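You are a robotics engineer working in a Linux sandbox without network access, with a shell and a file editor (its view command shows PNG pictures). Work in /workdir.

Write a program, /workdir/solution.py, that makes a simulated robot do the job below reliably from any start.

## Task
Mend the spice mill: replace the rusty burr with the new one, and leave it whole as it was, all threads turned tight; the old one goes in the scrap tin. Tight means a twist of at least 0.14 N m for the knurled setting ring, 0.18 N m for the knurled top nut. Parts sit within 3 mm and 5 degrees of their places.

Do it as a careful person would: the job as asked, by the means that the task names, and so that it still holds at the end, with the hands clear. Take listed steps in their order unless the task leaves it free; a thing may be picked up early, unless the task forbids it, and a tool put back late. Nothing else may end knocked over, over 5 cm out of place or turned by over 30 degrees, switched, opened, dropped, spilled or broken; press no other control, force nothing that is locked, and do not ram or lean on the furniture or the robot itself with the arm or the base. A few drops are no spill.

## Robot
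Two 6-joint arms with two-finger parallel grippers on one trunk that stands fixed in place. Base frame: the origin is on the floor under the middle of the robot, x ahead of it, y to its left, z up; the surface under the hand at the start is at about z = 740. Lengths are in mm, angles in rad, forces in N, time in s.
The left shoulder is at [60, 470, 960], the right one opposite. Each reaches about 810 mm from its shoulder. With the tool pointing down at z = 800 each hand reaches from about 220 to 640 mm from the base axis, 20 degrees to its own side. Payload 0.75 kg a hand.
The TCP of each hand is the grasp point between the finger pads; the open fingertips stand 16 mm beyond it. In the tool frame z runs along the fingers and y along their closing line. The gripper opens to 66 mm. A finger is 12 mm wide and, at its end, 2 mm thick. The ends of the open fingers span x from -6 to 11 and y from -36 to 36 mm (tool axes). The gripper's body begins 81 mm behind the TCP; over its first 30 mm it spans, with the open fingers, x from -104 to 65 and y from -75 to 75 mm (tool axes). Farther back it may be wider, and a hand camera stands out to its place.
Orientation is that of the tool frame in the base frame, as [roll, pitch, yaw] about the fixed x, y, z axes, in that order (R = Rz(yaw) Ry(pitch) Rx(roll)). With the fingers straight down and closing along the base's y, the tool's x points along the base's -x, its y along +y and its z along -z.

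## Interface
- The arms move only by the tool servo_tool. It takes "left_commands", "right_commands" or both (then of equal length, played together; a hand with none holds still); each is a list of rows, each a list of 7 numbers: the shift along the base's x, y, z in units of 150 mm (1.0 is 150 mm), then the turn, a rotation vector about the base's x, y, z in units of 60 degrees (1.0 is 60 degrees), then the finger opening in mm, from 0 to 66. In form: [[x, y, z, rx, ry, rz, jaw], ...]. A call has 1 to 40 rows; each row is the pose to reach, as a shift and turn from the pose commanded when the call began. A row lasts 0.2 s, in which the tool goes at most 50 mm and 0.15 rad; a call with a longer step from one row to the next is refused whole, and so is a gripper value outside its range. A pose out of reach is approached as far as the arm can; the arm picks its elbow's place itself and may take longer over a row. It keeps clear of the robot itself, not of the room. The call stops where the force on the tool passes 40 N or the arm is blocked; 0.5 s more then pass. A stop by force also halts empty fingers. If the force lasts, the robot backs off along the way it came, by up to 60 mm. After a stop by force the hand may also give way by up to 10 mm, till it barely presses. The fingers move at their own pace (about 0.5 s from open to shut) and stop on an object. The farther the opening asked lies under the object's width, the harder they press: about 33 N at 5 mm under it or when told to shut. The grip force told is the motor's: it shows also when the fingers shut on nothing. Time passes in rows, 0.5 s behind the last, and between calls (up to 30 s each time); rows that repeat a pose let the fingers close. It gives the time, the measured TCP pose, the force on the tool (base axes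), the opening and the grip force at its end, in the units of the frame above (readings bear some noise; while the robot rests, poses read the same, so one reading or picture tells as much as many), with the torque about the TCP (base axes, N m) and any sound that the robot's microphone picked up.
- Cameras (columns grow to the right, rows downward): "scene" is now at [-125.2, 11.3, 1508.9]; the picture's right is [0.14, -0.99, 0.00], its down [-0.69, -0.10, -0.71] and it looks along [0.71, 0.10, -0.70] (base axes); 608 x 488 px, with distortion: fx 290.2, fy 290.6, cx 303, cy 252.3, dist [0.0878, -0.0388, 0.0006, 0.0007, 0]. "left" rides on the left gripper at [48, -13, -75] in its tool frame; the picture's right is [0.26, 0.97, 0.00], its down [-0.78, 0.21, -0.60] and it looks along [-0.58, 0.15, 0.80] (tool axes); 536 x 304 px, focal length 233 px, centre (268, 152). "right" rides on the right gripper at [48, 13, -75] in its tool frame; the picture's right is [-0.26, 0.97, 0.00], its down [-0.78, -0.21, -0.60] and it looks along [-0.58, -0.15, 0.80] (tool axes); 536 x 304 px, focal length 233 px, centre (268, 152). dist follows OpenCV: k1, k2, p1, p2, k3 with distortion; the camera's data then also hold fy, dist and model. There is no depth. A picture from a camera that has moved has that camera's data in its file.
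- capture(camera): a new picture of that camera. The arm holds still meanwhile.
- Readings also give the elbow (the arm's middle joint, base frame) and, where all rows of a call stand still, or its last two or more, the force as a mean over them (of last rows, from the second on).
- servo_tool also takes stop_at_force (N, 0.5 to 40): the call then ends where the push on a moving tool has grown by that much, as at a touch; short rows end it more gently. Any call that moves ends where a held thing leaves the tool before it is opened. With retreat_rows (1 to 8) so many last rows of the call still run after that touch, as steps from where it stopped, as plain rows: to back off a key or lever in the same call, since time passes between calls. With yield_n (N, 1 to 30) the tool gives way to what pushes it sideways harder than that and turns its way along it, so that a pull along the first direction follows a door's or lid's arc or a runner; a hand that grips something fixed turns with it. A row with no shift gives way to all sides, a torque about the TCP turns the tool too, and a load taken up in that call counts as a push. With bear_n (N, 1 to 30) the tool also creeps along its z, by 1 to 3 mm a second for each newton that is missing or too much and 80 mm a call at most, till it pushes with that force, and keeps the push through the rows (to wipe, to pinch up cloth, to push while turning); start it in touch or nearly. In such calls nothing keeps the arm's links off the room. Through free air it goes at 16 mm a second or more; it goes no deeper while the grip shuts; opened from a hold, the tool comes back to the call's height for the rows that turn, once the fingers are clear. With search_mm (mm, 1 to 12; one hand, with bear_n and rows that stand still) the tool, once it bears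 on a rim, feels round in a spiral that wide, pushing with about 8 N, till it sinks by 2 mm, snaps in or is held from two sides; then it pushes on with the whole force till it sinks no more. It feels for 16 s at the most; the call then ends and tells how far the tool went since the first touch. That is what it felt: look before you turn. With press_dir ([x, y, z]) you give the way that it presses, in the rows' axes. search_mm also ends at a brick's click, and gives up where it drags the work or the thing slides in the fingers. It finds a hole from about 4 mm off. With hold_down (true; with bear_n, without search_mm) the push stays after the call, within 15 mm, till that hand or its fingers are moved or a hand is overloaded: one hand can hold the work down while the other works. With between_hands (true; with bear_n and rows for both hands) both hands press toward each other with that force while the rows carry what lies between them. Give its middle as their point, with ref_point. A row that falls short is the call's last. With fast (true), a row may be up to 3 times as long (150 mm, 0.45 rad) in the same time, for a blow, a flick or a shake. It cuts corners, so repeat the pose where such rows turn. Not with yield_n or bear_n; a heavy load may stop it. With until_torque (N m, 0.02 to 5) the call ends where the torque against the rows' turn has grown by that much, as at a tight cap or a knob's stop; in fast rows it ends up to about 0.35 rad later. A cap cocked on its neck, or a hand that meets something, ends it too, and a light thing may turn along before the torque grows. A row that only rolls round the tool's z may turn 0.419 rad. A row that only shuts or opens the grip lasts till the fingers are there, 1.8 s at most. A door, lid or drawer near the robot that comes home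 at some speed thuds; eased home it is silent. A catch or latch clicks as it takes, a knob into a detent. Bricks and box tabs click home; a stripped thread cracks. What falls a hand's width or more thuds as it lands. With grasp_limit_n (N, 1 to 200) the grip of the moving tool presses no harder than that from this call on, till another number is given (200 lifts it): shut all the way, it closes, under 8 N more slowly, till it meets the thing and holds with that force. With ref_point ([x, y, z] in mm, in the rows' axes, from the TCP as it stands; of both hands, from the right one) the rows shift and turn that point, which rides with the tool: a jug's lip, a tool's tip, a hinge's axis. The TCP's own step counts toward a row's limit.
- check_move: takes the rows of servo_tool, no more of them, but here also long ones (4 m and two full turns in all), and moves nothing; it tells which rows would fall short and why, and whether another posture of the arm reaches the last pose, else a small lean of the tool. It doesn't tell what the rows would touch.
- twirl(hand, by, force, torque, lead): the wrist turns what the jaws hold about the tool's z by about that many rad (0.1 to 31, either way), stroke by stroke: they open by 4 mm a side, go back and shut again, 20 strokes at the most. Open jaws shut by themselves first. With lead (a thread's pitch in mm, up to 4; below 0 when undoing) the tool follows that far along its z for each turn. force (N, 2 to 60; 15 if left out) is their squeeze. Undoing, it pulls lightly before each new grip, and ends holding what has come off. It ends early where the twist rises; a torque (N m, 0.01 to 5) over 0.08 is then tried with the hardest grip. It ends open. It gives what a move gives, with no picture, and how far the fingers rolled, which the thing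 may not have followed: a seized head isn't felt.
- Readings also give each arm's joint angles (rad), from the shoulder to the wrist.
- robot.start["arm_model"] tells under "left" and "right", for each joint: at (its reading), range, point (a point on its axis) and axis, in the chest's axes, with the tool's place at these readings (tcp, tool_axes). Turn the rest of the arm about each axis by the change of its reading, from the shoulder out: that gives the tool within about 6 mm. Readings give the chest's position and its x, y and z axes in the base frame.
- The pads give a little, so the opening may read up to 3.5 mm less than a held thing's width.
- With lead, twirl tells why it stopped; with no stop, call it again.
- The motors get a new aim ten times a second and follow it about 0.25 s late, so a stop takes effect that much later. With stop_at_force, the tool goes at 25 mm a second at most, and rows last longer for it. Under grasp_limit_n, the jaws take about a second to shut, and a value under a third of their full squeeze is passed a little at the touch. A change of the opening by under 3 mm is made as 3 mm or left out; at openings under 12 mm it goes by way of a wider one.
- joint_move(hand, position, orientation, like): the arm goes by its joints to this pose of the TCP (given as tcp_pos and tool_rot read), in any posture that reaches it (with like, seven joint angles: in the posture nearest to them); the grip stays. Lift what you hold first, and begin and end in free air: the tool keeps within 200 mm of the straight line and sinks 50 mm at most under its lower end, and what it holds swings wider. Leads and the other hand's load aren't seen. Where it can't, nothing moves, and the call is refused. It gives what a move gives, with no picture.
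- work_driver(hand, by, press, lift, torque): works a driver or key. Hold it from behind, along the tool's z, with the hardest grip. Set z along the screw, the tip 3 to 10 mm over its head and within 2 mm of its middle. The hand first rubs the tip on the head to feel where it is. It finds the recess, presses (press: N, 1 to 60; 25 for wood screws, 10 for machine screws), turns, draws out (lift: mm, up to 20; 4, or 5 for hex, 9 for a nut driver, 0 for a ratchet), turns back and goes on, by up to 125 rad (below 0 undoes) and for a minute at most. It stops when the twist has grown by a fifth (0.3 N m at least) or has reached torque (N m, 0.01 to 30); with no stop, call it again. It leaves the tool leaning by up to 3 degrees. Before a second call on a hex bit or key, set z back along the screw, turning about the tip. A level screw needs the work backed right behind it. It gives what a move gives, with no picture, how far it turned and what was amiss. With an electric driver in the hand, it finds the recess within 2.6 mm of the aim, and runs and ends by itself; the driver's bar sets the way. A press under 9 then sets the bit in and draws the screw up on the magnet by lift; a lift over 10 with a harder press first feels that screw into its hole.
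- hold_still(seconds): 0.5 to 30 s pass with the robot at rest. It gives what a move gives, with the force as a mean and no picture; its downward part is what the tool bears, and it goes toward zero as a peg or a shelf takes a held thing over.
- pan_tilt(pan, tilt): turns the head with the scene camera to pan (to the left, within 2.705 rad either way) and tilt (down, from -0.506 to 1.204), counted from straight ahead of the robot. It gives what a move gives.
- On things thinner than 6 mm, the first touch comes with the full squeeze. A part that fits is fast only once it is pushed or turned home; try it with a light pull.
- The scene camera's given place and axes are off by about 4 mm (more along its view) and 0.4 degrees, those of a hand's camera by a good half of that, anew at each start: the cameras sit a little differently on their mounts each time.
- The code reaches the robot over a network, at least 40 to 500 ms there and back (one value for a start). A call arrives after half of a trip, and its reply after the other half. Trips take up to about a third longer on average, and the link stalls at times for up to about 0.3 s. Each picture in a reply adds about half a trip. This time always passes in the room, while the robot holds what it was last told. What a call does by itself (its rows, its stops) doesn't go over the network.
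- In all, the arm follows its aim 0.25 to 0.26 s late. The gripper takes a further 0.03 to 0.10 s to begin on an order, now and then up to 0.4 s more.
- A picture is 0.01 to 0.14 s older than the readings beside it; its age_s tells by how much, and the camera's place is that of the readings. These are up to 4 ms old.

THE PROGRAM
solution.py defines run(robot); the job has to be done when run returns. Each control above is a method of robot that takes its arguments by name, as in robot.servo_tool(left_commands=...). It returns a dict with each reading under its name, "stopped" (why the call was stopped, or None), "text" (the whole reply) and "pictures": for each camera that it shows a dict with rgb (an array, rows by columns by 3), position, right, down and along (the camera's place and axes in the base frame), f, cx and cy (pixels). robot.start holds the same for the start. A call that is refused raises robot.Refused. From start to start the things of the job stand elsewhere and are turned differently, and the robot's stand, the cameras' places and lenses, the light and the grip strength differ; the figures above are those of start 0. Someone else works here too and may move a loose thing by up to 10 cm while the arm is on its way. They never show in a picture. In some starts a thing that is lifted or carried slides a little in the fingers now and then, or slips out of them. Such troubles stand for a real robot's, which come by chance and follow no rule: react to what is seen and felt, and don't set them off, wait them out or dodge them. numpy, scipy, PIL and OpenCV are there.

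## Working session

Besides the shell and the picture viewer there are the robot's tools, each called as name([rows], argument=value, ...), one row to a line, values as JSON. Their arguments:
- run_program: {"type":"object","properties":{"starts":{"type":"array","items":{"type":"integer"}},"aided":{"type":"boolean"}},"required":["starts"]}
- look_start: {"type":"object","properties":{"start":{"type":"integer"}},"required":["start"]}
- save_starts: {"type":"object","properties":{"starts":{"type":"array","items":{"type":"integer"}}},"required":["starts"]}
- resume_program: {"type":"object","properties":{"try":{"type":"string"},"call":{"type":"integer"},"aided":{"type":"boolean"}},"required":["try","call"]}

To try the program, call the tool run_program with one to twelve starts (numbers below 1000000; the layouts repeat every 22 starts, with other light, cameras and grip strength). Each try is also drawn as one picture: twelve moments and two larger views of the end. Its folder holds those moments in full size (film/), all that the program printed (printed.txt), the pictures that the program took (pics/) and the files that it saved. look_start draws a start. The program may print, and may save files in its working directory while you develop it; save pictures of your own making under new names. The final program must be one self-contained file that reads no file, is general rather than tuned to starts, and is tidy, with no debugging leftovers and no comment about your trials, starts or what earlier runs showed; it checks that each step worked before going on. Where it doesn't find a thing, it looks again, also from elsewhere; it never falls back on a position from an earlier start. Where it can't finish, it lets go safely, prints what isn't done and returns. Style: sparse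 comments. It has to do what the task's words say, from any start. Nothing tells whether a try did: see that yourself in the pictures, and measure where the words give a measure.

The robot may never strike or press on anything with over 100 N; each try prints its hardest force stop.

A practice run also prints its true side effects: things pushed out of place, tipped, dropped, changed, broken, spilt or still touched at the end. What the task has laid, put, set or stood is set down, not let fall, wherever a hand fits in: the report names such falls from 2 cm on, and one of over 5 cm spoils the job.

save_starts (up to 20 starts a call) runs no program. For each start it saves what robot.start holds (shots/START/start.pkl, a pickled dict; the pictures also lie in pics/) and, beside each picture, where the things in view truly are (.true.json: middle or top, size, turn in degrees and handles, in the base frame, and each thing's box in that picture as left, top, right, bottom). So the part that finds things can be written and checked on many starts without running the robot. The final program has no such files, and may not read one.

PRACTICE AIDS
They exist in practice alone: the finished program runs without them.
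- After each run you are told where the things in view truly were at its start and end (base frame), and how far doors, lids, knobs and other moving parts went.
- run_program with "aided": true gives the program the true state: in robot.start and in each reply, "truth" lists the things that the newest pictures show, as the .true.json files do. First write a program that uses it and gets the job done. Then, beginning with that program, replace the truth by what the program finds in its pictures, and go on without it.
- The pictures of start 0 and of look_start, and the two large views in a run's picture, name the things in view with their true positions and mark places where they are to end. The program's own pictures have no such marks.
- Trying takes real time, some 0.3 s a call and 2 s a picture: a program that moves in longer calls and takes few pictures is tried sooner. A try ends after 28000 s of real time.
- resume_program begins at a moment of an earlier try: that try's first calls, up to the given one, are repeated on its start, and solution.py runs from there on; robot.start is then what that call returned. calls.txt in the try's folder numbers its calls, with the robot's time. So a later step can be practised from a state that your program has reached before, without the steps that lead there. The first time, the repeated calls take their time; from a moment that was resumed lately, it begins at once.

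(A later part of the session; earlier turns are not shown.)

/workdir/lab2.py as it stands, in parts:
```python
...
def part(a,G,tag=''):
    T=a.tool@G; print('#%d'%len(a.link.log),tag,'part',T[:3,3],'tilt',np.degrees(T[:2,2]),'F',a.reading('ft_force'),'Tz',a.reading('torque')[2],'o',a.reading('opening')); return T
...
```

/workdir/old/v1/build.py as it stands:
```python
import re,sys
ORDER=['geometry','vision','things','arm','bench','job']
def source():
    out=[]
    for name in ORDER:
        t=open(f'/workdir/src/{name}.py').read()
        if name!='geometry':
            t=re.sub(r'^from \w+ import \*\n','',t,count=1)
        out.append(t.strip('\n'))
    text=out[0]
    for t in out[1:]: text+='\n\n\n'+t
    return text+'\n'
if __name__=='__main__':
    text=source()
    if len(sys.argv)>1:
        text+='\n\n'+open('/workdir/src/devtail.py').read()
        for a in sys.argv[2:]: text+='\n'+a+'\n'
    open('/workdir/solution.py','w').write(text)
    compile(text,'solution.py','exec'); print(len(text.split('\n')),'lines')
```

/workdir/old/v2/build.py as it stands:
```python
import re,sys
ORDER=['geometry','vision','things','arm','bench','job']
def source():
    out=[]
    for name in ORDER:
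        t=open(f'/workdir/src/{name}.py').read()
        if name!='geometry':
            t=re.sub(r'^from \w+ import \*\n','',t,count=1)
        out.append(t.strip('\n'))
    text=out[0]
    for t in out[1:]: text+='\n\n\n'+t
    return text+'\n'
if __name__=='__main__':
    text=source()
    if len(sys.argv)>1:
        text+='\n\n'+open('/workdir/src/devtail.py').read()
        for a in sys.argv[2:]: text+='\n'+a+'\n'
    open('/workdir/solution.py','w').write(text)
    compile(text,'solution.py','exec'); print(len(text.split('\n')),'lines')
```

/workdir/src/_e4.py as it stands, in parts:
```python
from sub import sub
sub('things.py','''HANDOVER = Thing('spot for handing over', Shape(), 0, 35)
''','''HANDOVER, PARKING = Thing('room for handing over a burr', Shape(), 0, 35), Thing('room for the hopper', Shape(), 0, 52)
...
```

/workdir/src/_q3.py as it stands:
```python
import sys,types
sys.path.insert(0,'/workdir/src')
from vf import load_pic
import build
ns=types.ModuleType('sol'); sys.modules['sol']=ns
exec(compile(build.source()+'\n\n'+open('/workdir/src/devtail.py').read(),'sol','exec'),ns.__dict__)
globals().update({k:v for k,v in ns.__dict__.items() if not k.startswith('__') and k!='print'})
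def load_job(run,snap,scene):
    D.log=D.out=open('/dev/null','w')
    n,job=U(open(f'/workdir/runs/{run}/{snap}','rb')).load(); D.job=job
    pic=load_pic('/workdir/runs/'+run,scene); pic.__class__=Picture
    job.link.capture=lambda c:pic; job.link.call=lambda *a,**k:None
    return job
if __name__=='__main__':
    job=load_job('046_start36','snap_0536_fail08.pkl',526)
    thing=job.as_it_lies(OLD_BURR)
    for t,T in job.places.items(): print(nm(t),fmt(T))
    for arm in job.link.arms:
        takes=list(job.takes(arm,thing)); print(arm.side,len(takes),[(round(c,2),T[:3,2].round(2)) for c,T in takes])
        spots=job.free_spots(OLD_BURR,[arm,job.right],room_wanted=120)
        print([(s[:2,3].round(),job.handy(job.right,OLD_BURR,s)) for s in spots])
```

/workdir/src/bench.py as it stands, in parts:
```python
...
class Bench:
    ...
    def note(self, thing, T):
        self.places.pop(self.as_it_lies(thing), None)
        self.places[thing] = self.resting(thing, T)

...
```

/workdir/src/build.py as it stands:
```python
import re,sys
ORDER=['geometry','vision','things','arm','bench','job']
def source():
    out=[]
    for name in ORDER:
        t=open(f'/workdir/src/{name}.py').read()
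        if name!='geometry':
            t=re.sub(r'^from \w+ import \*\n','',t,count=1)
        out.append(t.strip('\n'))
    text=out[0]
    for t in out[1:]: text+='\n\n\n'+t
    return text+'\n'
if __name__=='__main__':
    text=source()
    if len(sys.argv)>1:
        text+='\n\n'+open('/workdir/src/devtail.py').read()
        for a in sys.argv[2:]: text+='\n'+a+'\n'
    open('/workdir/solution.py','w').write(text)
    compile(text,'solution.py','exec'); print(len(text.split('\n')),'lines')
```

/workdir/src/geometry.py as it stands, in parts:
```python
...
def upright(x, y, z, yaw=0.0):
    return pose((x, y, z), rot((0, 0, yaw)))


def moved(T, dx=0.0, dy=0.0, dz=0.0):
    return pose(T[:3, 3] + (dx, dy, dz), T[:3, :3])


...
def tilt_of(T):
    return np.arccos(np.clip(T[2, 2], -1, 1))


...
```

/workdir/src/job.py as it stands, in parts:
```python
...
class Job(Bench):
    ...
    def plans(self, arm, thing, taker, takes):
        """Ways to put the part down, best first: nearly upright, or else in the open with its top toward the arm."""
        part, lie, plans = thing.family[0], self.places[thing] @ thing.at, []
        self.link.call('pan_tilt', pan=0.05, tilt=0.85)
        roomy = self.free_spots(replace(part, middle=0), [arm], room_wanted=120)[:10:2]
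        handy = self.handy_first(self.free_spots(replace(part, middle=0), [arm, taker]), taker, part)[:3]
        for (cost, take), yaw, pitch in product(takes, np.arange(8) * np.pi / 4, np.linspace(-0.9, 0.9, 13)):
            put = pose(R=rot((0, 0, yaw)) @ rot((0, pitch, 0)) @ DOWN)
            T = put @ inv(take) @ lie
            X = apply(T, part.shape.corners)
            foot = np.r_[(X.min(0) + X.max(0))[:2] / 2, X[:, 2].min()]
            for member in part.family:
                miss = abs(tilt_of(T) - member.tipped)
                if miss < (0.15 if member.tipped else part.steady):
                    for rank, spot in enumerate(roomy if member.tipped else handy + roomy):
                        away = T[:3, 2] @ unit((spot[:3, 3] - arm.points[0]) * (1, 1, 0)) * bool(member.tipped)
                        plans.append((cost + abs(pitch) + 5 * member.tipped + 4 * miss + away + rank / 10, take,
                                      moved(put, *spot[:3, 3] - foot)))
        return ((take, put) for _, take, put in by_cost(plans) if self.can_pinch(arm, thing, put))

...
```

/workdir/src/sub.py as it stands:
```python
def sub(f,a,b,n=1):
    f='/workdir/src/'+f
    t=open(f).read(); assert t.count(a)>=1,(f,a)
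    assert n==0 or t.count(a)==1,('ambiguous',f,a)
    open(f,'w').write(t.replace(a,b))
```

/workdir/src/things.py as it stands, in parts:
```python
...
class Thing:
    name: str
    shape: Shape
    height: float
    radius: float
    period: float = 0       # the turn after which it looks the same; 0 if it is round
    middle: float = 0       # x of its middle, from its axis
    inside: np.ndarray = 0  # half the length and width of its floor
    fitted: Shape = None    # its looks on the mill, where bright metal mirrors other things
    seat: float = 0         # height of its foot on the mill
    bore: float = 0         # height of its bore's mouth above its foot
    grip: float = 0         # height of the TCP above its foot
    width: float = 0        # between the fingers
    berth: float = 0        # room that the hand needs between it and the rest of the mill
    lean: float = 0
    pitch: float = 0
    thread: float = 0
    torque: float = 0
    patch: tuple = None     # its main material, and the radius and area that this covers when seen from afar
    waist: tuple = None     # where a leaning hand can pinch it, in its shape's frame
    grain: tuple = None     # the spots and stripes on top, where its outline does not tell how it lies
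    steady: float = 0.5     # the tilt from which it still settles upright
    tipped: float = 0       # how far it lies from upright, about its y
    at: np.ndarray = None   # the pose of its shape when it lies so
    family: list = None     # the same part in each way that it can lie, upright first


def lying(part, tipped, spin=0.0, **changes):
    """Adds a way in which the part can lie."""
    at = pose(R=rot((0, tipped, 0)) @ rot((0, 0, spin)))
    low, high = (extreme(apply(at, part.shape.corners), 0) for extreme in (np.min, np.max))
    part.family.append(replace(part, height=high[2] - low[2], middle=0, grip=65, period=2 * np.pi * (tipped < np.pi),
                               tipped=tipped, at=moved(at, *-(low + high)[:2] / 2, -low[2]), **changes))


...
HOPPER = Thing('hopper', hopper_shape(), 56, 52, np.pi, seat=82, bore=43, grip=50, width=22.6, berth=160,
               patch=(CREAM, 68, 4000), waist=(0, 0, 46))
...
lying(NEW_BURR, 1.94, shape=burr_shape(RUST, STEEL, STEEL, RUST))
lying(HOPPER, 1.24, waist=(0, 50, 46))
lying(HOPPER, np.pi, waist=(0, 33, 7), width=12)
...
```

```bash
cd /workdir/src; grep capture ../runs/054_start77/calls.txt | awk '$1>380 && $1<400' ; grep -n "^38[4-9] \|^39[0-2] " ../runs/054_start77/log.txt | cut -c1-80; cat > _s2.py <<'E'
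from _q3 import *
import sys
P=lambda *a: sys.stdout.write(' '.join(map(str,a))+'\n')
job=load_job('054_start77','snap_0463_step06.pkl',int(sys.argv[1]))
inv_h=HOPPER.family[2]
for xy in (338,212),(500,330),(420,-150),(620,250):
    job.note(inv_h,upright(*xy,740))
    for arm in job.link.arms:
        t0=time.time()
        takes=list(job.takes(arm,inv_h,False))
        plan=takes and next(job.plans(arm,inv_h,job.left,takes),None)
        P(xy,arm.side,len(takes),[round(c,2) for c,T in takes],'%.0fs'%(time.time()-t0))
        if plan:
            take,put=plan
            P('   take',take[:3,3].round(),take[:3,2].round(2),'put',put[:3,3].round(),put[:3,2].round(2),'tilt %.0f'%np.degrees(tilt_of(put@inv(take)@job.places[inv_h]@inv_h.at)))
E
python _s2.py 386
```

```text
383 759.6 s capture
386 779.3 s capture
389 786.4 s capture
392 790.8 s capture
395 823.0 s capture
398 827.5 s capture
694:384 777.5 servo l 18  p [ 340.2  539.5 1052.2] j6 0.03 F [-1.9 -0.9 -1.5] Tz
695:385 778.9 pan_t l 0 {'pan': 0.05, 'tilt': 0.85} p [ 340.4  539.6 1052.5] j6 
696:386 778.9 captu l 0 {'camera': 'scene'} p [ 340.4  539.6 1052.5] j6 0.03 F [
697:387 784.1 servo l 18  p [336.5 239.6 958.4] j6 -1.16 F [-1.8  2.   0.1] Tz 0
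698:388 786.0 servo l 5  p [335.4 240.6 880.6] j6 -1.16 F [0.4 0.1 1.1] Tz -0.03
699:389 786.0 captu l 0 {'camera': 'left'} p [335.4 240.6 880.6] j6 -1.16 F [0.4
700:390 788.8 servo l 7  p [333.6 239.1 878.9] j6 1.19 F [-0.1  0.9  0.5] Tz -0.
701:391 790.4 servo l 3  p [300.1 201.9 881. ] j6 1.20 F [-1.   1.5  0.1] Tz 0.0
702:392 790.4 captu l 0 {'camera': 'left'} p [300.1 201.9 881. ] j6 1.20 F [-1. 
(338, 212) left 11 [np.float64(0.01), np.float64(0.14), np.float64(0.29), np.float64(0.44), np.float64(0.59), np.float64(0.74), np.float64(0.74), np.float64(0.59), np.float64(0.44), np.float64(0.29), np.float64(0.14)] 0s
   take [342. 245. 800.] [ 0.01  0.   -1.  ] put [403. 551. 800.] [ 0.  0. -1.] tilt 180
(338, 212) right 0 [] 2s
(500, 330) left 11 [np.float64(0.01), np.float64(0.14), np.float64(0.29), np.float64(0.44), np.float64(0.59), np.float64(0.74), np.float64(0.74), np.float64(0.59), np.float64(0.44), np.float64(0.29), np.float64(0.14)] 0s
   take [504. 363. 800.] [ 0.01  0.   -1.  ] put [403. 551. 800.] [ 0.  0. -1.] tilt 180
(500, 330) right 0 [] 7s
(420, -150) left 3 [np.float64(0.59), np.float64(0.74), np.float64(0.74)] 3s
   take [ 386. -149.  796.] [ 0.14 -0.54 -0.83] put [400. 571. 796.] [-0.4   0.4  -0.83] tilt 180
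(420, -150) right 11 [np.float64(0.01), np.float64(0.14), np.float64(0.29), np.float64(0.44), np.float64(0.59), np.float64(0.74), np.float64(0.74), np.float64(0.59), np.float64(0.44), np.float64(0.29), np.float64(0.14)] 0s
   take [ 424. -117.  800.] [ 0.01  0.   -1.  ] put [ 489. -332.  800.] [ 0.  0. -1.] tilt 180
(620, 250) left 11 [np.float64(0.01), np.float64(0.14), np.float64(0.29), np.float64(0.44), np.float64(0.59), np.float64(0.74), np.float64(0.74), np.float64(0.59), np.float64(0.44), np.float64(0.29), np.float64(0.14)] 1s
   take [620. 283. 800.] [ 0.01  0.   -1.  ] put [403. 551. 800.] [ 0.  0. -1.] tilt 180
(620, 250) right 0 [] 7s
```

```bash
cd /workdir/src; cat > _e.py <<'E'
from sub import sub
sub('things.py', '''def lying(part, tipped, spin=0.0, **changes):''', '''def lying(part, tipped, spin=0.0, steady=0.15, **changes):''')
sub('things.py', '''                               tipped=tipped, at=moved(at, *-(low + high)[:2] / 2, -low[2]), **changes))''',
 '''                               tipped=tipped, steady=steady, at=moved(at, *-(low + high)[:2] / 2, -low[2]), **changes))''')
sub('things.py', '''# the tilt from which it still settles upright''', '''# the tilt from which it still settles as it lies''')
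sub('things.py', '''lying(HOPPER, 1.24, waist=(0, 50, 46))''', '''lying(HOPPER, 1.24, steady=0.55, waist=(0, 50, 46))''')
sub('job.py', '''                if miss < (0.15 if member.tipped else part.steady):''', '''                if miss < member.steady:''')
E
python _e.py; python _s2.py 386 | cut -c1-150
```

```text
(338, 212) left 11 [np.float64(0.01), np.float64(0.14), np.float64(0.29), np.float64(0.44), np.float64(0.59), np.float64(0.74), np.float64(0.74), np.f
   take [334. 245. 800.] [ 0.68  0.   -0.74] put [421. 551. 792.] [-0.55  0.55 -0.62] tilt 86
(338, 212) right 0 [] 2s
(500, 330) left 11 [np.float64(0.01), np.float64(0.14), np.float64(0.29), np.float64(0.44), np.float64(0.59), np.float64(0.74), np.float64(0.74), np.f
   take [497. 364. 794.] [-0.62 -0.26 -0.74] put [371. 508. 798.] [-0.55  0.55 -0.62] tilt 86
(500, 330) right 0 [] 6s
(420, -150) left 3 [np.float64(0.59), np.float64(0.74), np.float64(0.74)] 3s
   take [ 428. -118.  800.] [ 0.62 -0.26 -0.74] put [421. 551. 792.] [-0.55  0.55 -0.62] tilt 86
(420, -150) right 11 [np.float64(0.01), np.float64(0.14), np.float64(0.29), np.float64(0.44), np.float64(0.59), np.float64(0.74), np.float64(0.74), np
   take [ 420. -183.  800.] [-0.67  0.09 -0.74] put [ 408. -337.  792.] [-0.78  0.   -0.62] tilt 86
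(620, 250) left 11 [np.float64(0.01), np.float64(0.14), np.float64(0.29), np.float64(0.44), np.float64(0.59), np.float64(0.74), np.float64(0.74), np.f
   take [611. 282. 800.] [ 0.67  0.09 -0.74] put [421. 551. 792.] [-0.55  0.55 -0.62] tilt 86
(620, 250) right 0 [] 7s
```

```bash
cd /workdir; python src/build.py dev DROP=170 ATTEMPTS=4 WALL=4200 "LOUD=('PRINT','ERROR','lab drop')"
```

```text
2023 lines
```

run_program(starts=[76,77,78,79,80,81,82,83,84,85,86,87], aided=true)

```text
start 76: the program ran to its end; ended at 2044 s after 812 calls; force stops 0; side effects: none; picture: runs/055_start76/film.png
truly, at the start (base frame, mm): spice mill body middle [455.0, 133.0, 826.0], turned -97.0 degrees; new burr middle [481.0, -171.0, 761.0], turned -72.0 degrees; mill hopper middle [456.0, 133.0, 850.0], turned -97.0 degrees; mill crank middle [461.0, 173.0, 907.0], turned -97.0 degrees; knurled setting ring middle [456.0, 133.0, 884.0], turned -97.0 degrees; knurled top nut middle [456.0, 133.0, 910.0], turned -97.0 degrees; rusty burr middle [456.0, 133.0, 827.0], turned -97.0 degrees; scrap tin top [688.0, -143.0, 744.0], turned -106.0 degrees; spare part tray middle [481.0, -171.0, 746.0], turned -72.0 degrees
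truly, at the end (base frame, mm): spice mill body middle [454.0, 133.0, 826.0], turned -98.0 degrees; new burr middle [455.0, 132.0, 827.0], turned -31.0 degrees; mill hopper middle [226.0, 182.0, 768.0], turned -16.0 degrees; mill crank middle [390.0, 434.0, 756.0], turned -61.0 degrees; knurled setting ring middle [545.0, 294.0, 746.0], turned 83.0 degrees; knurled top nut middle [455.0, 344.0, 749.0], turned -98.0 degrees; rusty burr middle [690.0, -141.0, 761.0], turned -165.0 degrees; scrap tin top [688.0, -143.0, 744.0], turned -106.0 degrees; small yellow t-shirt middle [612.0, 491.0, 774.0], its own corners (two of the hem, then the upper outer ends) [[612.0, 422.0, 742.0], [612.0, 479.0, 741.0], [706.0, 520.0, 741.0], [530.0, 432.0, 745.0]], the middle of its top edge [617.0, 582.0, 741.0], 21% lying open; spare part tray middle [481.0, -171.0, 746.0], turned -72.0 degrees
#243 479s FOUND lab drop setting ring off 1 height 172
#246 484s PRINT Trying to take off the setting ring: the setting ring left the fingers.
#306 582s FOUND lab drop hopper off 1 height 91
#337 630s FOUND lab drop rusty burr off 0 height 111
#340 634s PRINT Trying to take off the rusty burr: the rusty burr left the fingers.
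#456 838s FOUND lab drop new burr off 25 height 202
#459 842s PRINT Trying to fit the new burr: the new burr left the fingers.
#567 1030s PRINT Trying to fit the hopper: the hopper left the fingers.
#677 1464s PRINT Trying to fit the hopper: the hopper is not to be seen.
#742 1735s PRINT Trying to fit the hopper: the hopper is not to be seen.
#806 2004s PRINT Trying to fit the hopper: the hopper is not to be seen.
#812 2044s PRINT Not done: fit the hopper; set the hopper straight; fit the setting ring; fit the crank; fit the top nut; set the crank straight.

start 77: the program ran to its end; ended at 2575 s after 1151 calls; force stops 0; side effects: sm crank was dropped, not set down; sm burr was dropped, not set down; sm hopper was dropped, not set down; sm burr old was dropped, not set down; picture: runs/055_start77/film.png
truly, at the start (base frame, mm): spice mill body middle [453.0, 125.0, 826.0], turned -142.0 degrees; new burr middle [456.0, -36.0, 761.0], turned -89.0 degrees; mill hopper middle [453.0, 124.0, 850.0], turned -142.0 degrees; mill crank middle [485.0, 149.0, 907.0], turned -142.0 degrees; knurled setting ring middle [453.0, 124.0, 884.0], turned -142.0 degrees; knurled top nut middle [453.0, 124.0, 910.0], turned -142.0 degrees; rusty burr middle [453.0, 124.0, 827.0], turned -142.0 degrees; scrap tin top [604.0, -131.0, 744.0], turned -72.0 degrees; spare part tray middle [456.0, -36.0, 746.0], turned -89.0 degrees
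truly, at the end (base frame, mm): spice mill body middle [452.0, 129.0, 826.0], turned -140.0 degrees; new burr middle [452.0, 128.0, 827.0], turned 50.0 degrees; mill hopper middle [451.0, 128.0, 850.0], turned 40.0 degrees; mill crank middle [600.0, 341.0, 752.0], turned 71.0 degrees; knurled setting ring middle [452.0, 128.0, 884.0], turned -54.0 degrees; knurled top nut middle [500.0, 328.0, 749.0], turned 174.0 degrees; rusty burr middle [608.0, -130.0, 761.0], turned 137.0 degrees; scrap tin top [604.0, -131.0, 744.0], turned -72.0 degrees; small yellow t-shirt middle [562.0, 541.0, 773.0], its own corners (two of the hem, then the upper outer ends) [[562.0, 472.0, 742.0], [562.0, 529.0, 741.0], [655.0, 570.0, 741.0], [480.0, 482.0, 745.0]], the middle of its top edge [567.0, 632.0, 741.0], 21% lying open
#166 354s FOUND lab drop top nut off 1 height 173
#171 361s PRINT Trying to take off the top nut: the top nut left the fingers.
#237 479s FOUND lab drop crank off 38 height 199
#240 484s PRINT Trying to take off the crank: the crank left the fingers.
#304 646s FOUND lab drop setting ring off 2 height 182
#307 650s PRINT Trying to take off the setting ring: the setting ring left the fingers.
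#366 761s FOUND lab drop hopper off 1 height 128
#369 766s PRINT Trying to take off the hopper: the hopper left the fingers.
#425 877s FOUND lab drop rusty burr off 4 height 200
#428 882s PRINT Trying to take off the rusty burr: the rusty burr left the fingers.
#571 1161s FOUND lab drop new burr off 21 height 200
#574 1166s PRINT Trying to fit the new burr: the new burr left the fingers.
#683 1370s FOUND lab drop hopper off 41 height 198
#686 1375s PRINT Trying to fit the hopper: the hopper left the fingers.
#1044 2350s PRINT Trying to fit the crank: the crank left the fingers.
#1072 2420s FOUND lab drop crank off 34 height 202
#1075 2424s PRINT Trying to fit the crank: the crank left the fingers.
#1119 2524s PRINT Trying to fit the crank: the fingers missed the crank.
#1145 2563s PRINT Trying to fit the crank: the fingers missed the crank.
#1151 2575s PRINT Not done: fit the crank; fit the top nut; set the crank straight.

start 78: the program ran to its end; ended at 1737 s after 1014 calls; force stops 0; side effects: none; picture: runs/055_start78/film.png
truly, at the start (base frame, mm): spice mill body middle [415.0, 60.0, 826.0], turned -89.0 degrees; new burr middle [459.0, -180.0, 761.0], turned -69.0 degrees; mill hopper middle [415.0, 60.0, 850.0], turned -89.0 degrees; mill crank middle [415.0, 100.0, 907.0], turned -89.0 degrees; knurled setting ring middle [415.0, 60.0, 884.0], turned -89.0 degrees; knurled top nut middle [415.0, 60.0, 910.0], turned -89.0 degrees; rusty burr middle [415.0, 60.0, 827.0], turned -89.0 degrees; scrap tin top [638.0, -194.0, 744.0], turned -114.0 degrees; spare part tray middle [459.0, -180.0, 746.0], turned -69.0 degrees
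truly, at the end (base frame, mm): spice mill body middle [416.0, 43.0, 826.0], turned -75.0 degrees; new burr middle [416.0, 43.0, 827.0], turned -118.0 degrees; mill hopper middle [417.0, 42.0, 850.0], turned -74.0 degrees; mill crank middle [347.0, 380.0, 756.0], turned -57.0 degrees; knurled setting ring middle [269.0, 4.0, 746.0], turned 97.0 degrees; knurled top nut middle [508.0, 252.0, 749.0], turned -124.0 degrees; rusty burr middle [643.0, -192.0, 761.0], turned -60.0 degrees; scrap tin top [638.0, -194.0, 744.0], turned -114.0 degrees; small yellow t-shirt middle [555.0, 424.0, 770.0], its own corners (two of the hem, then the upper outer ends) [[562.0, 370.0, 741.0], [566.0, 424.0, 741.0], [645.0, 490.0, 741.0], [478.0, 381.0, 745.0]], the middle of its top edge [563.0, 532.0, 742.0], 21% lying open; spare part tray middle [461.0, -179.0, 746.0], turned -69.0 degrees
#246 451s FOUND lab drop setting ring off 39 height 198
#249 455s PRINT Trying to take off the setting ring: the setting ring left the fingers.
#358 633s FOUND lab drop rusty burr off 0 height 94
#361 638s PRINT Trying to take off the setting ring: the rusty burr left the fingers.
#503 859s FOUND lab drop new burr off 49 height 199
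#506 864s PRINT Trying to fit the new burr: the new burr left the fingers.
#582 989s FOUND lab drop hopper off 2 height 155
#585 993s PRINT Trying to fit the hopper: the hopper left the fingers.
#763 1310s FOUND lab drop setting ring off 38 height 203
#766 1314s PRINT Trying to fit the setting ring: the setting ring left the fingers.
#980 1671s PRINT Trying to fit the setting ring: the hand cannot get at the setting ring.
#994 1698s PRINT Trying to fit the setting ring: the hand cannot get at the setting ring.
#1008 1724s PRINT Trying to fit the setting ring: the hand cannot get at the setting ring.
#1014 1737s PRINT Not done: fit the setting ring; fit the crank; fit the top nut; set the crank straight.

start 79: the program ran to its end; ended at 2786 s after 1599 calls; force stops 0; side effects: sm nut is still touched; sm crank was dropped, not set down; sm burr was dropped, not set down; picture: runs/055_start79/film.png
truly, at the start (base frame, mm): spice mill body middle [484.0, 169.0, 826.0], turned -56.0 degrees; new burr middle [444.0, -88.0, 761.0], turned -86.0 degrees; mill hopper middle [485.0, 170.0, 850.0], turned -56.0 degrees; mill crank middle [463.0, 203.0, 907.0], turned -56.0 degrees; knurled setting ring middle [485.0, 170.0, 884.0], turned -56.0 degrees; knurled top nut middle [485.0, 170.0, 910.0], turned -56.0 degrees; rusty burr middle [485.0, 170.0, 827.0], turned -56.0 degrees; scrap tin top [621.0, -165.0, 744.0], turned -79.0 degrees; spare part tray middle [444.0, -88.0, 746.0], turned -86.0 degrees
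truly, at the end (base frame, mm): spice mill body middle [484.0, 170.0, 826.0], turned -56.0 degrees; new burr middle [485.0, 171.0, 827.0], turned -102.0 degrees; mill hopper middle [484.0, 171.0, 850.0], turned -56.0 degrees; mill crank middle [461.0, 205.0, 902.0], turned -56.0 degrees; knurled setting ring middle [485.0, 171.0, 884.0], turned -106.0 degrees; knurled top nut middle [485.0, 171.0, 916.0], turned -83.0 degrees; rusty burr middle [635.0, -160.0, 761.0], turned -130.0 degrees; scrap tin top [621.0, -165.0, 744.0], turned -79.0 degrees; spice mill leaflet middle [760.0, 160.0, 873.0], turned -95.0 degrees; spare part tray middle [444.0, -88.0, 746.0], turned -86.0 degrees; small yellow t-shirt middle [561.0, 492.0, 772.0], its own corners (two of the hem, then the upper outer ends) [[562.0, 422.0, 742.0], [562.0, 479.0, 741.0], [655.0, 520.0, 741.0], [480.0, 432.0, 745.0]], the middle of its top edge [568.0, 583.0, 741.0], 21% lying open; scrap tin middle [621.0, -165.0, 755.0], turned -79.0 degrees
#188 334s FOUND lab drop crank off 0 height 160
#196 343s PRINT Trying to take off the crank: the crank left the fingers.
#282 512s FOUND lab drop hopper off 1 height 136
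#285 516s PRINT Trying to take off the hopper: the hopper left the fingers.
#339 605s FOUND lab drop rusty burr off 2 height 200
#342 609s PRINT Trying to take off the rusty burr: the rusty burr left the fingers.
#458 770s FOUND lab drop new burr off 6 height 203
#461 774s PRINT Trying to fit the new burr: the new burr left the fingers.
#543 891s FOUND lab drop hopper off 3 height 134
#546 895s PRINT Trying to fit the hopper: the hopper left the fingers.
#749 1246s FOUND lab drop crank off 60 height 202
#752 1249s PRINT Trying to fit the crank: the crank left the fingers.
#964 1744s FOUND lab drop top nut off 16 height 203
#967 1748s PRINT Trying to fit the top nut: the top nut left the fingers.
#1410 2482s FOUND lab drop setting ring off 2 height 180
#1413 2485s PRINT Trying to fit the setting ring: the setting ring left the fingers.
#1570 2732s PRINT Trying to fit the top nut: the hand cannot get at the top nut.
#1599 2786s ERROR out of wall time

start 80: the program ran to its end; ended at 1654 s after 944 calls; force stops 0; side effects: none; picture: runs/055_start80/film.png
truly, at the start (base frame, mm): spice mill body middle [455.0, 67.0, 826.0], turned -147.0 degrees; new burr middle [397.0, -139.0, 761.0], turned -56.0 degrees; mill hopper middle [455.0, 67.0, 850.0], turned -147.0 degrees; mill crank middle [489.0, 88.0, 907.0], turned -147.0 degrees; knurled setting ring middle [455.0, 67.0, 884.0], turned -147.0 degrees; knurled top nut middle [455.0, 67.0, 910.0], turned -147.0 degrees; rusty burr middle [455.0, 67.0, 827.0], turned -147.0 degrees; scrap tin top [617.0, -221.0, 744.0], turned -89.0 degrees; spare part tray middle [397.0, -139.0, 746.0], turned -56.0 degrees
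truly, at the end (base frame, mm): spice mill body middle [454.0, 67.0, 826.0], turned -148.0 degrees; new burr middle [454.0, 66.0, 827.0], turned -23.0 degrees; mill hopper middle [454.0, 66.0, 850.0], turned -148.0 degrees; mill crank middle [488.0, 88.0, 907.0], turned -147.0 degrees; knurled setting ring middle [455.0, 67.0, 884.0], turned 69.0 degrees; knurled top nut middle [455.0, 67.0, 910.0], turned 143.0 degrees; rusty burr middle [619.0, -221.0, 761.0], turned 157.0 degrees; scrap tin top [617.0, -221.0, 744.0], turned -89.0 degrees; small yellow t-shirt middle [562.0, 441.0, 774.0], its own corners (two of the hem, then the upper outer ends) [[562.0, 372.0, 742.0], [562.0, 429.0, 741.0], [656.0, 470.0, 741.0], [480.0, 382.0, 745.0]], the middle of its top edge [567.0, 532.0, 741.0], 21% lying open; spare part tray middle [398.0, -139.0, 746.0], turned -56.0 degrees
#410 715s FOUND lab drop new burr off 1 height 176
#413 719s PRINT Trying to fit the new burr: the new burr left the fingers.
#550 932s FOUND lab drop setting ring off 2 height 200
#553 936s PRINT Trying to fit the setting ring: the setting ring left the fingers.
#679 1143s FOUND lab drop crank off 3 height 186
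#682 1147s PRINT Trying to fit the crank: the crank left the fingers.
#944 1654s PRINT The mill is mended.

start 81: the program ran to its end; ended at 2313 s after 1341 calls; force stops 0; side effects: none; picture: runs/055_start81/film.png
truly, at the start (base frame, mm): spice mill body middle [494.0, 123.0, 826.0], turned -161.0 degrees; new burr middle [497.0, -163.0, 761.0], turned -68.0 degrees; mill hopper middle [495.0, 123.0, 850.0], turned -161.0 degrees; mill crank middle [532.0, 136.0, 907.0], turned -161.0 degrees; knurled setting ring middle [495.0, 123.0, 884.0], turned -161.0 degrees; knurled top nut middle [495.0, 123.0, 910.0], turned -161.0 degrees; scrap tin top [708.0, -211.0, 744.0], turned -82.0 degrees; spare part tray middle [497.0, -163.0, 746.0], turned -68.0 degrees; napkin drawer middle [316.0, 945.0, 659.0], slid to 0.0 (shut 0.0, open 296.0)
truly, at the end (base frame, mm): spice mill body middle [494.0, 124.0, 826.0], turned -161.0 degrees; mill hopper middle [494.0, 123.0, 850.0], turned -161.0 degrees; mill crank middle [531.0, 137.0, 907.0], turned -159.0 degrees; knurled setting ring middle [494.0, 123.0, 884.0], turned 13.0 degrees; knurled top nut middle [494.0, 123.0, 910.0], turned -69.0 degrees; rusty burr middle [708.0, -208.0, 761.0], turned 165.0 degrees; scrap tin top [708.0, -211.0, 744.0], turned -82.0 degrees; spare part tray middle [495.0, -165.0, 746.0], turned -67.0 degrees; small yellow t-shirt middle [662.0, 442.0, 774.0], its own corners (two of the hem, then the upper outer ends) [[662.0, 372.0, 742.0], [662.0, 429.0, 741.0], [755.0, 470.0, 741.0], [580.0, 382.0, 745.0]], the middle of its top edge [667.0, 533.0, 741.0], 21% lying open
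truly, parts that move: napkin drawer slides from 0 (shut) to 296 (open) mm: 0 at the start, 0 to 0 on the way, 0 at the end
#156 286s PRINT Trying to take off the top nut: the top nut left the fingers.
#189 332s FOUND lab drop top nut off 38 height 203
#192 335s PRINT Trying to take off the top nut: the top nut left the fingers.
#326 558s FOUND lab drop crank off 38 height 201
#329 562s PRINT Trying to take off the crank: the crank left the fingers.
#427 750s FOUND lab drop hopper off 2 height 167
#430 753s PRINT Trying to take off the hopper: the hopper left the fingers.
#488 848s FOUND lab drop rusty burr off 2 height 96
#491 852s PRINT Trying to take off the rusty burr: the rusty burr left the fingers.
#700 1158s PRINT Trying to fit the setting ring: the setting ring left the fingers.
#1049 1806s PRINT Trying to fit the top nut: the top nut lies badly.
#1183 2046s FOUND lab drop top nut off 1 height 166
#1341 2313s PRINT The mill is mended.

start 82: the program ran to its end; ended at 2381 s after 932 calls; force stops 0; side effects: sm crank was dropped, not set down; sm hopper was dropped, not set down; sm burr was dropped, not set down; picture: runs/055_start82/film.png
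truly, at the start (base frame, mm): spice mill body middle [404.0, 11.0, 826.0], turned -51.0 degrees; new burr middle [414.0, -150.0, 761.0], turned -92.0 degrees; mill hopper middle [404.0, 11.0, 850.0], turned -51.0 degrees; mill crank middle [379.0, 42.0, 907.0], turned -51.0 degrees; knurled setting ring middle [404.0, 11.0, 884.0], turned -51.0 degrees; knurled top nut middle [404.0, 11.0, 910.0], turned -51.0 degrees; rusty burr middle [404.0, 11.0, 827.0], turned -51.0 degrees; scrap tin top [602.0, -227.0, 744.0], turned -119.0 degrees; spare part tray middle [414.0, -150.0, 746.0], turned -92.0 degrees
truly, at the end (base frame, mm): spice mill body middle [398.0, 11.0, 826.0], turned -56.0 degrees; new burr middle [399.0, 11.0, 827.0], turned -56.0 degrees; mill hopper middle [529.0, 260.0, 785.0], turned -117.0 degrees; mill crank middle [327.0, 243.0, 756.0], turned 176.0 degrees; knurled setting ring middle [442.0, 75.0, 751.0], turned 160.0 degrees; rusty burr middle [604.0, -226.0, 761.0], turned -112.0 degrees; scrap tin top [602.0, -227.0, 744.0], turned -119.0 degrees; small yellow t-shirt middle [562.0, 442.0, 772.0], its own corners (two of the hem, then the upper outer ends) [[562.0, 372.0, 742.0], [562.0, 429.0, 741.0], [655.0, 470.0, 741.0], [478.0, 385.0, 746.0]], the middle of its top edge [568.0, 533.0, 741.0], 21% lying open; spare part tray middle [414.0, -150.0, 746.0], turned -92.0 degrees; scrap tin middle [602.0, -227.0, 755.0], turned -119.0 degrees
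#201 369s FOUND lab drop crank off 36 height 197
#204 373s PRINT Trying to take off the crank: the crank left the fingers.
#278 538s FOUND lab drop setting ring off 38 height 200
#281 542s PRINT Trying to take off the setting ring: the setting ring left the fingers.
#342 645s FOUND lab drop hopper off 1 height 90
#345 649s PRINT Trying to take off the hopper: the hopper left the fingers.
#405 748s FOUND lab drop rusty burr off 1 height 105
#408 751s PRINT Trying to take off the rusty burr: the rusty burr left the fingers.
#521 939s FOUND lab drop new burr off 42 height 198
#524 943s PRINT Trying to fit the new burr: the new burr left the fingers.
#636 1131s FOUND lab drop hopper off 32 height 199
#639 1135s PRINT Trying to fit the hopper: the hopper left the fingers.
#787 1778s PRINT Trying to fit the hopper: the hopper is not to be seen.
#857 2077s PRINT Trying to fit the hopper: the hopper is not to be seen.
#927 2373s PRINT Trying to fit the hopper: the hopper is not to be seen.
#932 2381s PRINT Not done: fit the hopper; set the hopper straight; fit the setting ring; fit the crank; fit the top nut; set the crank straight.

start 83: the program ran to its end; ended at 2212 s after 1060 calls; force stops 0; side effects: none; picture: runs/055_start83/film.png
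truly, at the start (base frame, mm): spice mill body middle [479.0, 191.0, 826.0], turned -26.0 degrees; new burr middle [449.0, -98.0, 761.0], turned -98.0 degrees; mill hopper middle [479.0, 191.0, 850.0], turned -26.0 degrees; mill crank middle [443.0, 209.0, 907.0], turned -26.0 degrees; knurled setting ring middle [479.0, 191.0, 884.0], turned -26.0 degrees; knurled top nut middle [479.0, 191.0, 910.0], turned -26.0 degrees; rusty burr middle [479.0, 191.0, 827.0], turned -26.0 degrees; scrap tin top [606.0, -154.0, 744.0], turned -108.0 degrees; spare part tray middle [449.0, -98.0, 746.0], turned -98.0 degrees
truly, at the end (base frame, mm): spice mill body middle [479.0, 191.0, 826.0], turned -26.0 degrees; new burr middle [480.0, 191.0, 827.0], turned -85.0 degrees; mill hopper middle [389.0, 485.0, 787.0], turned 80.0 degrees; mill crank middle [378.0, 502.0, 756.0], turned 14.0 degrees; knurled setting ring middle [303.0, -13.0, 746.0], turned 16.0 degrees; knurled top nut middle [409.0, 59.0, 753.0], turned 154.0 degrees; rusty burr middle [610.0, -153.0, 761.0], turned -82.0 degrees; scrap tin top [606.0, -154.0, 744.0], turned -108.0 degrees; small yellow t-shirt middle [562.0, 491.0, 774.0], its own corners (two of the hem, then the upper outer ends) [[562.0, 422.0, 742.0], [562.0, 479.0, 741.0], [656.0, 520.0, 741.0], [480.0, 432.0, 745.0]], the middle of its top edge [567.0, 582.0, 741.0], 21% lying open; spare part tray middle [450.0, -97.0, 746.0], turned -98.0 degrees
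#150 272s FOUND lab drop top nut off 1 height 201
#153 275s PRINT Trying to take off the top nut: the top nut left the fingers.
#282 471s FOUND lab drop crank off 1 height 172
#285 474s PRINT Trying to take off the top nut: the crank left the fingers.
#627 1014s PRINT Trying to put the rusty burr in the scrap tin: the rusty burr left the fingers.
#720 1148s FOUND lab drop new burr off 39 height 203
#723 1151s PRINT Trying to fit the new burr: the new burr left the fingers.
#762 1206s PRINT Trying to fit the new burr: the new burr left the fingers.
#823 1302s FOUND lab drop hopper off 38 height 197
#826 1306s PRINT Trying to fit the hopper: the hopper left the fingers.
#941 1762s PRINT Trying to fit the hopper: the hopper is not to be seen.
#998 1984s PRINT Trying to fit the hopper: the hopper is not to be seen.
#1055 2206s PRINT Trying to fit the hopper: the hopper is not to be seen.
#1060 2212s PRINT Not done: fit the hopper; set the hopper straight; fit the setting ring; fit the crank; fit the top nut; set the crank straight.

start 84: the program ran to its end; ended at 1409 s after 567 calls; force stops 0; side effects: none; picture: runs/055_start84/film.png
truly, at the start (base frame, mm): spice mill body middle [515.0, 239.0, 826.0], turned -56.0 degrees; new burr middle [460.0, -36.0, 761.0], turned -85.0 degrees; mill hopper middle [516.0, 239.0, 850.0], turned -56.0 degrees; mill crank middle [494.0, 273.0, 907.0], turned -56.0 degrees; knurled setting ring middle [516.0, 239.0, 884.0], turned -56.0 degrees; knurled top nut middle [516.0, 239.0, 910.0], turned -56.0 degrees; rusty burr middle [516.0, 239.0, 827.0], turned -56.0 degrees; scrap tin top [626.0, -100.0, 744.0], turned -91.0 degrees; spare part tray middle [460.0, -36.0, 746.0], turned -85.0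 degrees
truly, at the end (base frame, mm): spice mill body middle [516.0, 241.0, 826.0], turned -54.0 degrees; new burr middle [459.0, -36.0, 761.0], turned -86.0 degrees; mill hopper middle [519.0, 224.0, 869.0], turned 49.0 degrees; mill crank middle [332.0, 529.0, 756.0], turned -20.0 degrees; knurled setting ring middle [323.0, 175.0, 746.0], turned -4.0 degrees; knurled top nut middle [395.0, 411.0, 749.0], turned -102.0 degrees; scrap tin top [626.0, -100.0, 744.0], turned -91.0 degrees; small yellow t-shirt middle [562.0, 541.0, 774.0], its own corners (two of the hem, then the upper outer ends) [[562.0, 472.0, 742.0], [562.0, 529.0, 741.0], [656.0, 570.0, 741.0], [480.0, 482.0, 745.0]], the middle of its top edge [567.0, 632.0, 741.0], 21% lying open
#157 304s FOUND lab drop top nut off 1 height 176
#160 308s PRINT Trying to take off the top nut: the top nut left the fingers.
#226 412s FOUND lab drop crank off 1 height 171
#229 416s PRINT Trying to take off the crank: the crank left the fingers.
#343 613s FOUND lab drop hopper off 5 height 176
#346 617s PRINT Trying to take off the hopper: the hopper left the fingers.
#448 1007s PRINT Trying to take off the rusty burr: the mill could not be measured.
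#486 1131s PRINT Trying to take off the rusty burr: the mill could not be measured.
#524 1266s PRINT Trying to take off the rusty burr: the mill could not be measured.
#562 1401s PRINT Trying to take off the rusty burr: the mill could not be measured.
#567 1409s PRINT Not done: take off the rusty burr; put the rusty burr in the scrap tin; fetch the new burr; fit the new burr; fit the hopper; set the hopper straight; fit the setting ring; fit the cr

start 85: the program ran to its end; ended at 2317 s after 1341 calls; force stops 0; side effects: none; picture: runs/055_start85/film.png
truly, at the start (base frame, mm): spice mill body middle [485.0, 159.0, 826.0], turned -79.0 degrees; new burr middle [386.0, -108.0, 761.0], turned -91.0 degrees; mill hopper middle [485.0, 159.0, 850.0], turned -79.0 degrees; mill crank middle [477.0, 198.0, 907.0], turned -79.0 degrees; knurled setting ring middle [485.0, 159.0, 884.0], turned -79.0 degrees; knurled top nut middle [485.0, 159.0, 910.0], turned -79.0 degrees; rusty burr middle [485.0, 159.0, 827.0], turned -79.0 degrees; scrap tin top [629.0, -116.0, 744.0], turned -95.0 degrees; spare part tray middle [386.0, -108.0, 746.0], turned -91.0 degrees
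truly, at the end (base frame, mm): spice mill body middle [484.0, 159.0, 826.0], turned -77.0 degrees; new burr middle [485.0, 159.0, 827.0], turned 77.0 degrees; mill hopper middle [485.0, 160.0, 850.0], turned -77.0 degrees; mill crank middle [328.0, 171.0, 756.0], turned -91.0 degrees; knurled setting ring middle [308.0, 175.0, 749.0], turned 0.0 degrees; knurled top nut middle [377.0, 425.0, 749.0], turned -109.0 degrees; rusty burr middle [636.0, -113.0, 761.0], turned -92.0 degrees; scrap tin top [629.0, -116.0, 744.0], turned -95.0 degrees; small yellow t-shirt middle [559.0, 489.0, 770.0], its own corners (two of the hem, then the upper outer ends) [[562.0, 421.0, 742.0], [562.0, 479.0, 741.0], [654.0, 520.0, 741.0], [480.0, 432.0, 745.0]], the middle of its top edge [568.0, 584.0, 742.0], 21% lying open; spare part tray middle [386.0, -107.0, 746.0], turned -91.0 degrees
#414 716s FOUND lab drop new burr off 6 height 190
#417 719s PRINT Trying to fit the new burr: the new burr left the fingers.
#545 965s PRINT Trying to fit the new burr: the new burr left the fingers.
#813 1450s FOUND lab drop setting ring off 2 height 178
#816 1454s PRINT Trying to fit the setting ring: the setting ring left the fingers.
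#956 1689s PRINT Trying to fit the setting ring: the fingers missed the new burr.
#1153 1997s FOUND lab drop hopper off 1 height 135
#1156 2001s PRINT Trying to fit the hopper: the hopper left the fingers.
#1285 2223s PRINT Trying to fit the setting ring: the setting ring is not to be seen.
#1336 2309s PRINT Trying to fit the setting ring: the setting ring is not to be seen.
#1341 2316s PRINT Not done: fit the setting ring; fit the crank; fit the top nut; set the crank straight.

start 86: the program ran to its end; ended at 2286 s after 1202 calls; force stops 0; side effects: none; picture: runs/055_start86/film.png
truly, at the start (base frame, mm): spice mill body middle [460.0, 74.0, 826.0], turned -118.0 degrees; new burr middle [435.0, -139.0, 761.0], turned -92.0 degrees; mill hopper middle [461.0, 74.0, 850.0], turned -118.0 degrees; mill crank middle [480.0, 109.0, 907.0], turned -118.0 degrees; knurled setting ring middle [461.0, 74.0, 884.0], turned -118.0 degrees; knurled top nut middle [461.0, 74.0, 910.0], turned -118.0 degrees; rusty burr middle [461.0, 74.0, 827.0], turned -118.0 degrees; scrap tin top [658.0, -183.0, 744.0], turned -64.0 degrees; spare part tray middle [435.0, -139.0, 746.0], turned -92.0 degrees
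truly, at the end (base frame, mm): spice mill body middle [457.0, 74.0, 826.0], turned -121.0 degrees; new burr middle [458.0, 73.0, 827.0], turned -147.0 degrees; mill hopper middle [457.0, 73.0, 850.0], turned -121.0 degrees; mill crank middle [480.0, 109.0, 903.0], turned -121.0 degrees; knurled setting ring middle [458.0, 73.0, 884.0], turned 31.0 degrees; knurled top nut middle [441.0, 86.0, 843.0], turned -28.0 degrees; rusty burr middle [659.0, -182.0, 761.0], turned 168.0 degrees; scrap tin top [658.0, -183.0, 744.0], turned -64.0 degrees; small yellow t-shirt middle [612.0, 492.0, 773.0], its own corners (two of the hem, then the upper outer ends) [[612.0, 422.0, 742.0], [612.0, 479.0, 741.0], [705.0, 520.0, 741.0], [530.0, 432.0, 745.0]], the middle of its top edge [617.0, 583.0, 741.0], 21% lying open; spare part tray middle [435.0, -139.0, 746.0], turned -92.0 degrees
#166 315s FOUND lab drop top nut off 1 height 205
#169 319s PRINT Trying to take off the top nut: the top nut left the fingers.
#318 580s FOUND lab drop setting ring off 1 height 149
#321 584s PRINT Trying to take off the setting ring: the setting ring left the fingers.
#411 719s FOUND lab drop rusty burr off 1 height 124
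#414 723s PRINT Trying to take off the rusty burr: the rusty burr left the fingers.
#537 921s FOUND lab drop new burr off 2 height 69
#569 969s FOUND lab drop hopper off 2 height 158
#572 973s PRINT Trying to fit the hopper: the hopper left the fingers.
#685 1168s FOUND lab drop setting ring off 2 height 140
#745 1271s FOUND lab drop crank off 37 height 204
#748 1275s PRINT Trying to fit the crank: the crank left the fingers.
#1009 1889s FOUND lab drop top nut off 2 height 195
#1012 1893s PRINT Trying to fit the top nut: the top nut left the fingers.
#1166 2200s PRINT Trying to fit the top nut: the hand cannot get at the top nut.
#1180 2237s PRINT Trying to fit the top nut: the hand cannot get at the top nut.
#1195 2274s PRINT Trying to fit the top nut: the hand cannot get at the top nut.
#1202 2286s PRINT Not done: fit the top nut; set the crank straight.

start 87: the program ran to its end; ended at 2488 s after 1245 calls; force stops 0; side effects: none; picture: runs/055_start87/film.png
truly, at the start (base frame, mm): spice mill body middle [461.0, 79.0, 826.0], turned -115.0 degrees; new burr middle [478.0, -159.0, 761.0], turned -57.0 degrees; mill hopper middle [462.0, 79.0, 850.0], turned -115.0 degrees; mill crank middle [479.0, 115.0, 907.0], turned -115.0 degrees; knurled setting ring middle [462.0, 79.0, 884.0], turned -115.0 degrees; knurled top nut middle [462.0, 79.0, 910.0], turned -115.0 degrees; rusty burr middle [462.0, 79.0, 827.0], turned -115.0 degrees; scrap tin top [654.0, -154.0, 744.0], turned -101.0 degrees; spare part tray middle [478.0, -159.0, 746.0], turned -57.0 degrees
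truly, at the end (base frame, mm): spice mill body middle [453.0, 77.0, 826.0], turned -122.0 degrees; new burr middle [453.0, 76.0, 827.0], turned -117.0 degrees; mill hopper middle [453.0, 76.0, 850.0], turned -122.0 degrees; mill crank middle [476.0, 110.0, 907.0], turned -124.0 degrees; knurled setting ring middle [454.0, 77.0, 884.0], turned 87.0 degrees; knurled top nut middle [454.0, 77.0, 910.0], turned -169.0 degrees; rusty burr middle [657.0, -154.0, 761.0], turned -173.0 degrees; scrap tin top [654.0, -154.0, 744.0], turned -101.0 degrees; small yellow t-shirt middle [612.0, 491.0, 774.0], its own corners (two of the hem, then the upper outer ends) [[612.0, 422.0, 742.0], [612.0, 479.0, 741.0], [706.0, 520.0, 741.0], [530.0, 432.0, 745.0]], the middle of its top edge [617.0, 582.0, 741.0], 21% lying open; spare part tray middle [478.0, -159.0, 746.0], turned -57.0 degrees
#165 344s FOUND lab drop top nut off 36 height 206
#168 348s PRINT Trying to take off the top nut: the top nut left the fingers.
#291 586s FOUND lab drop crank off 2 height 199
#294 590s PRINT Trying to take off the crank: the crank left the fingers.
#324 648s PRINT Trying to take off the crank: the crank left the fingers.
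#412 843s FOUND lab drop hopper off 2 height 175
#415 848s PRINT Trying to take off the hopper: the hopper left the fingers.
#561 1124s FOUND lab drop new burr off 0 height 157
#564 1128s PRINT Trying to fit the new burr: the new burr left the fingers.
#659 1291s FOUND lab drop hopper off 1 height 115
#662 1296s PRINT Trying to fit the hopper: the hopper left the fingers.
#765 1491s FOUND lab drop setting ring off 71 height 204
#768 1496s PRINT Trying to fit the setting ring: the setting ring left the fingers.
#901 1757s FOUND lab drop crank off 2 height 203
#904 1761s PRINT Trying to fit the crank: the crank left the fingers.
#996 1978s PRINT Trying to fit the top nut: the top nut left the fingers.
#1058 2089s PRINT Trying to fit the top nut: the top nut left the fingers.
#1103 2186s FOUND lab drop top nut off 1 height 161
#1113 2218s PRINT Trying to fit the top nut: the top nut does not catch its thread.
#1245 2488s PRINT The mill is mended.
```

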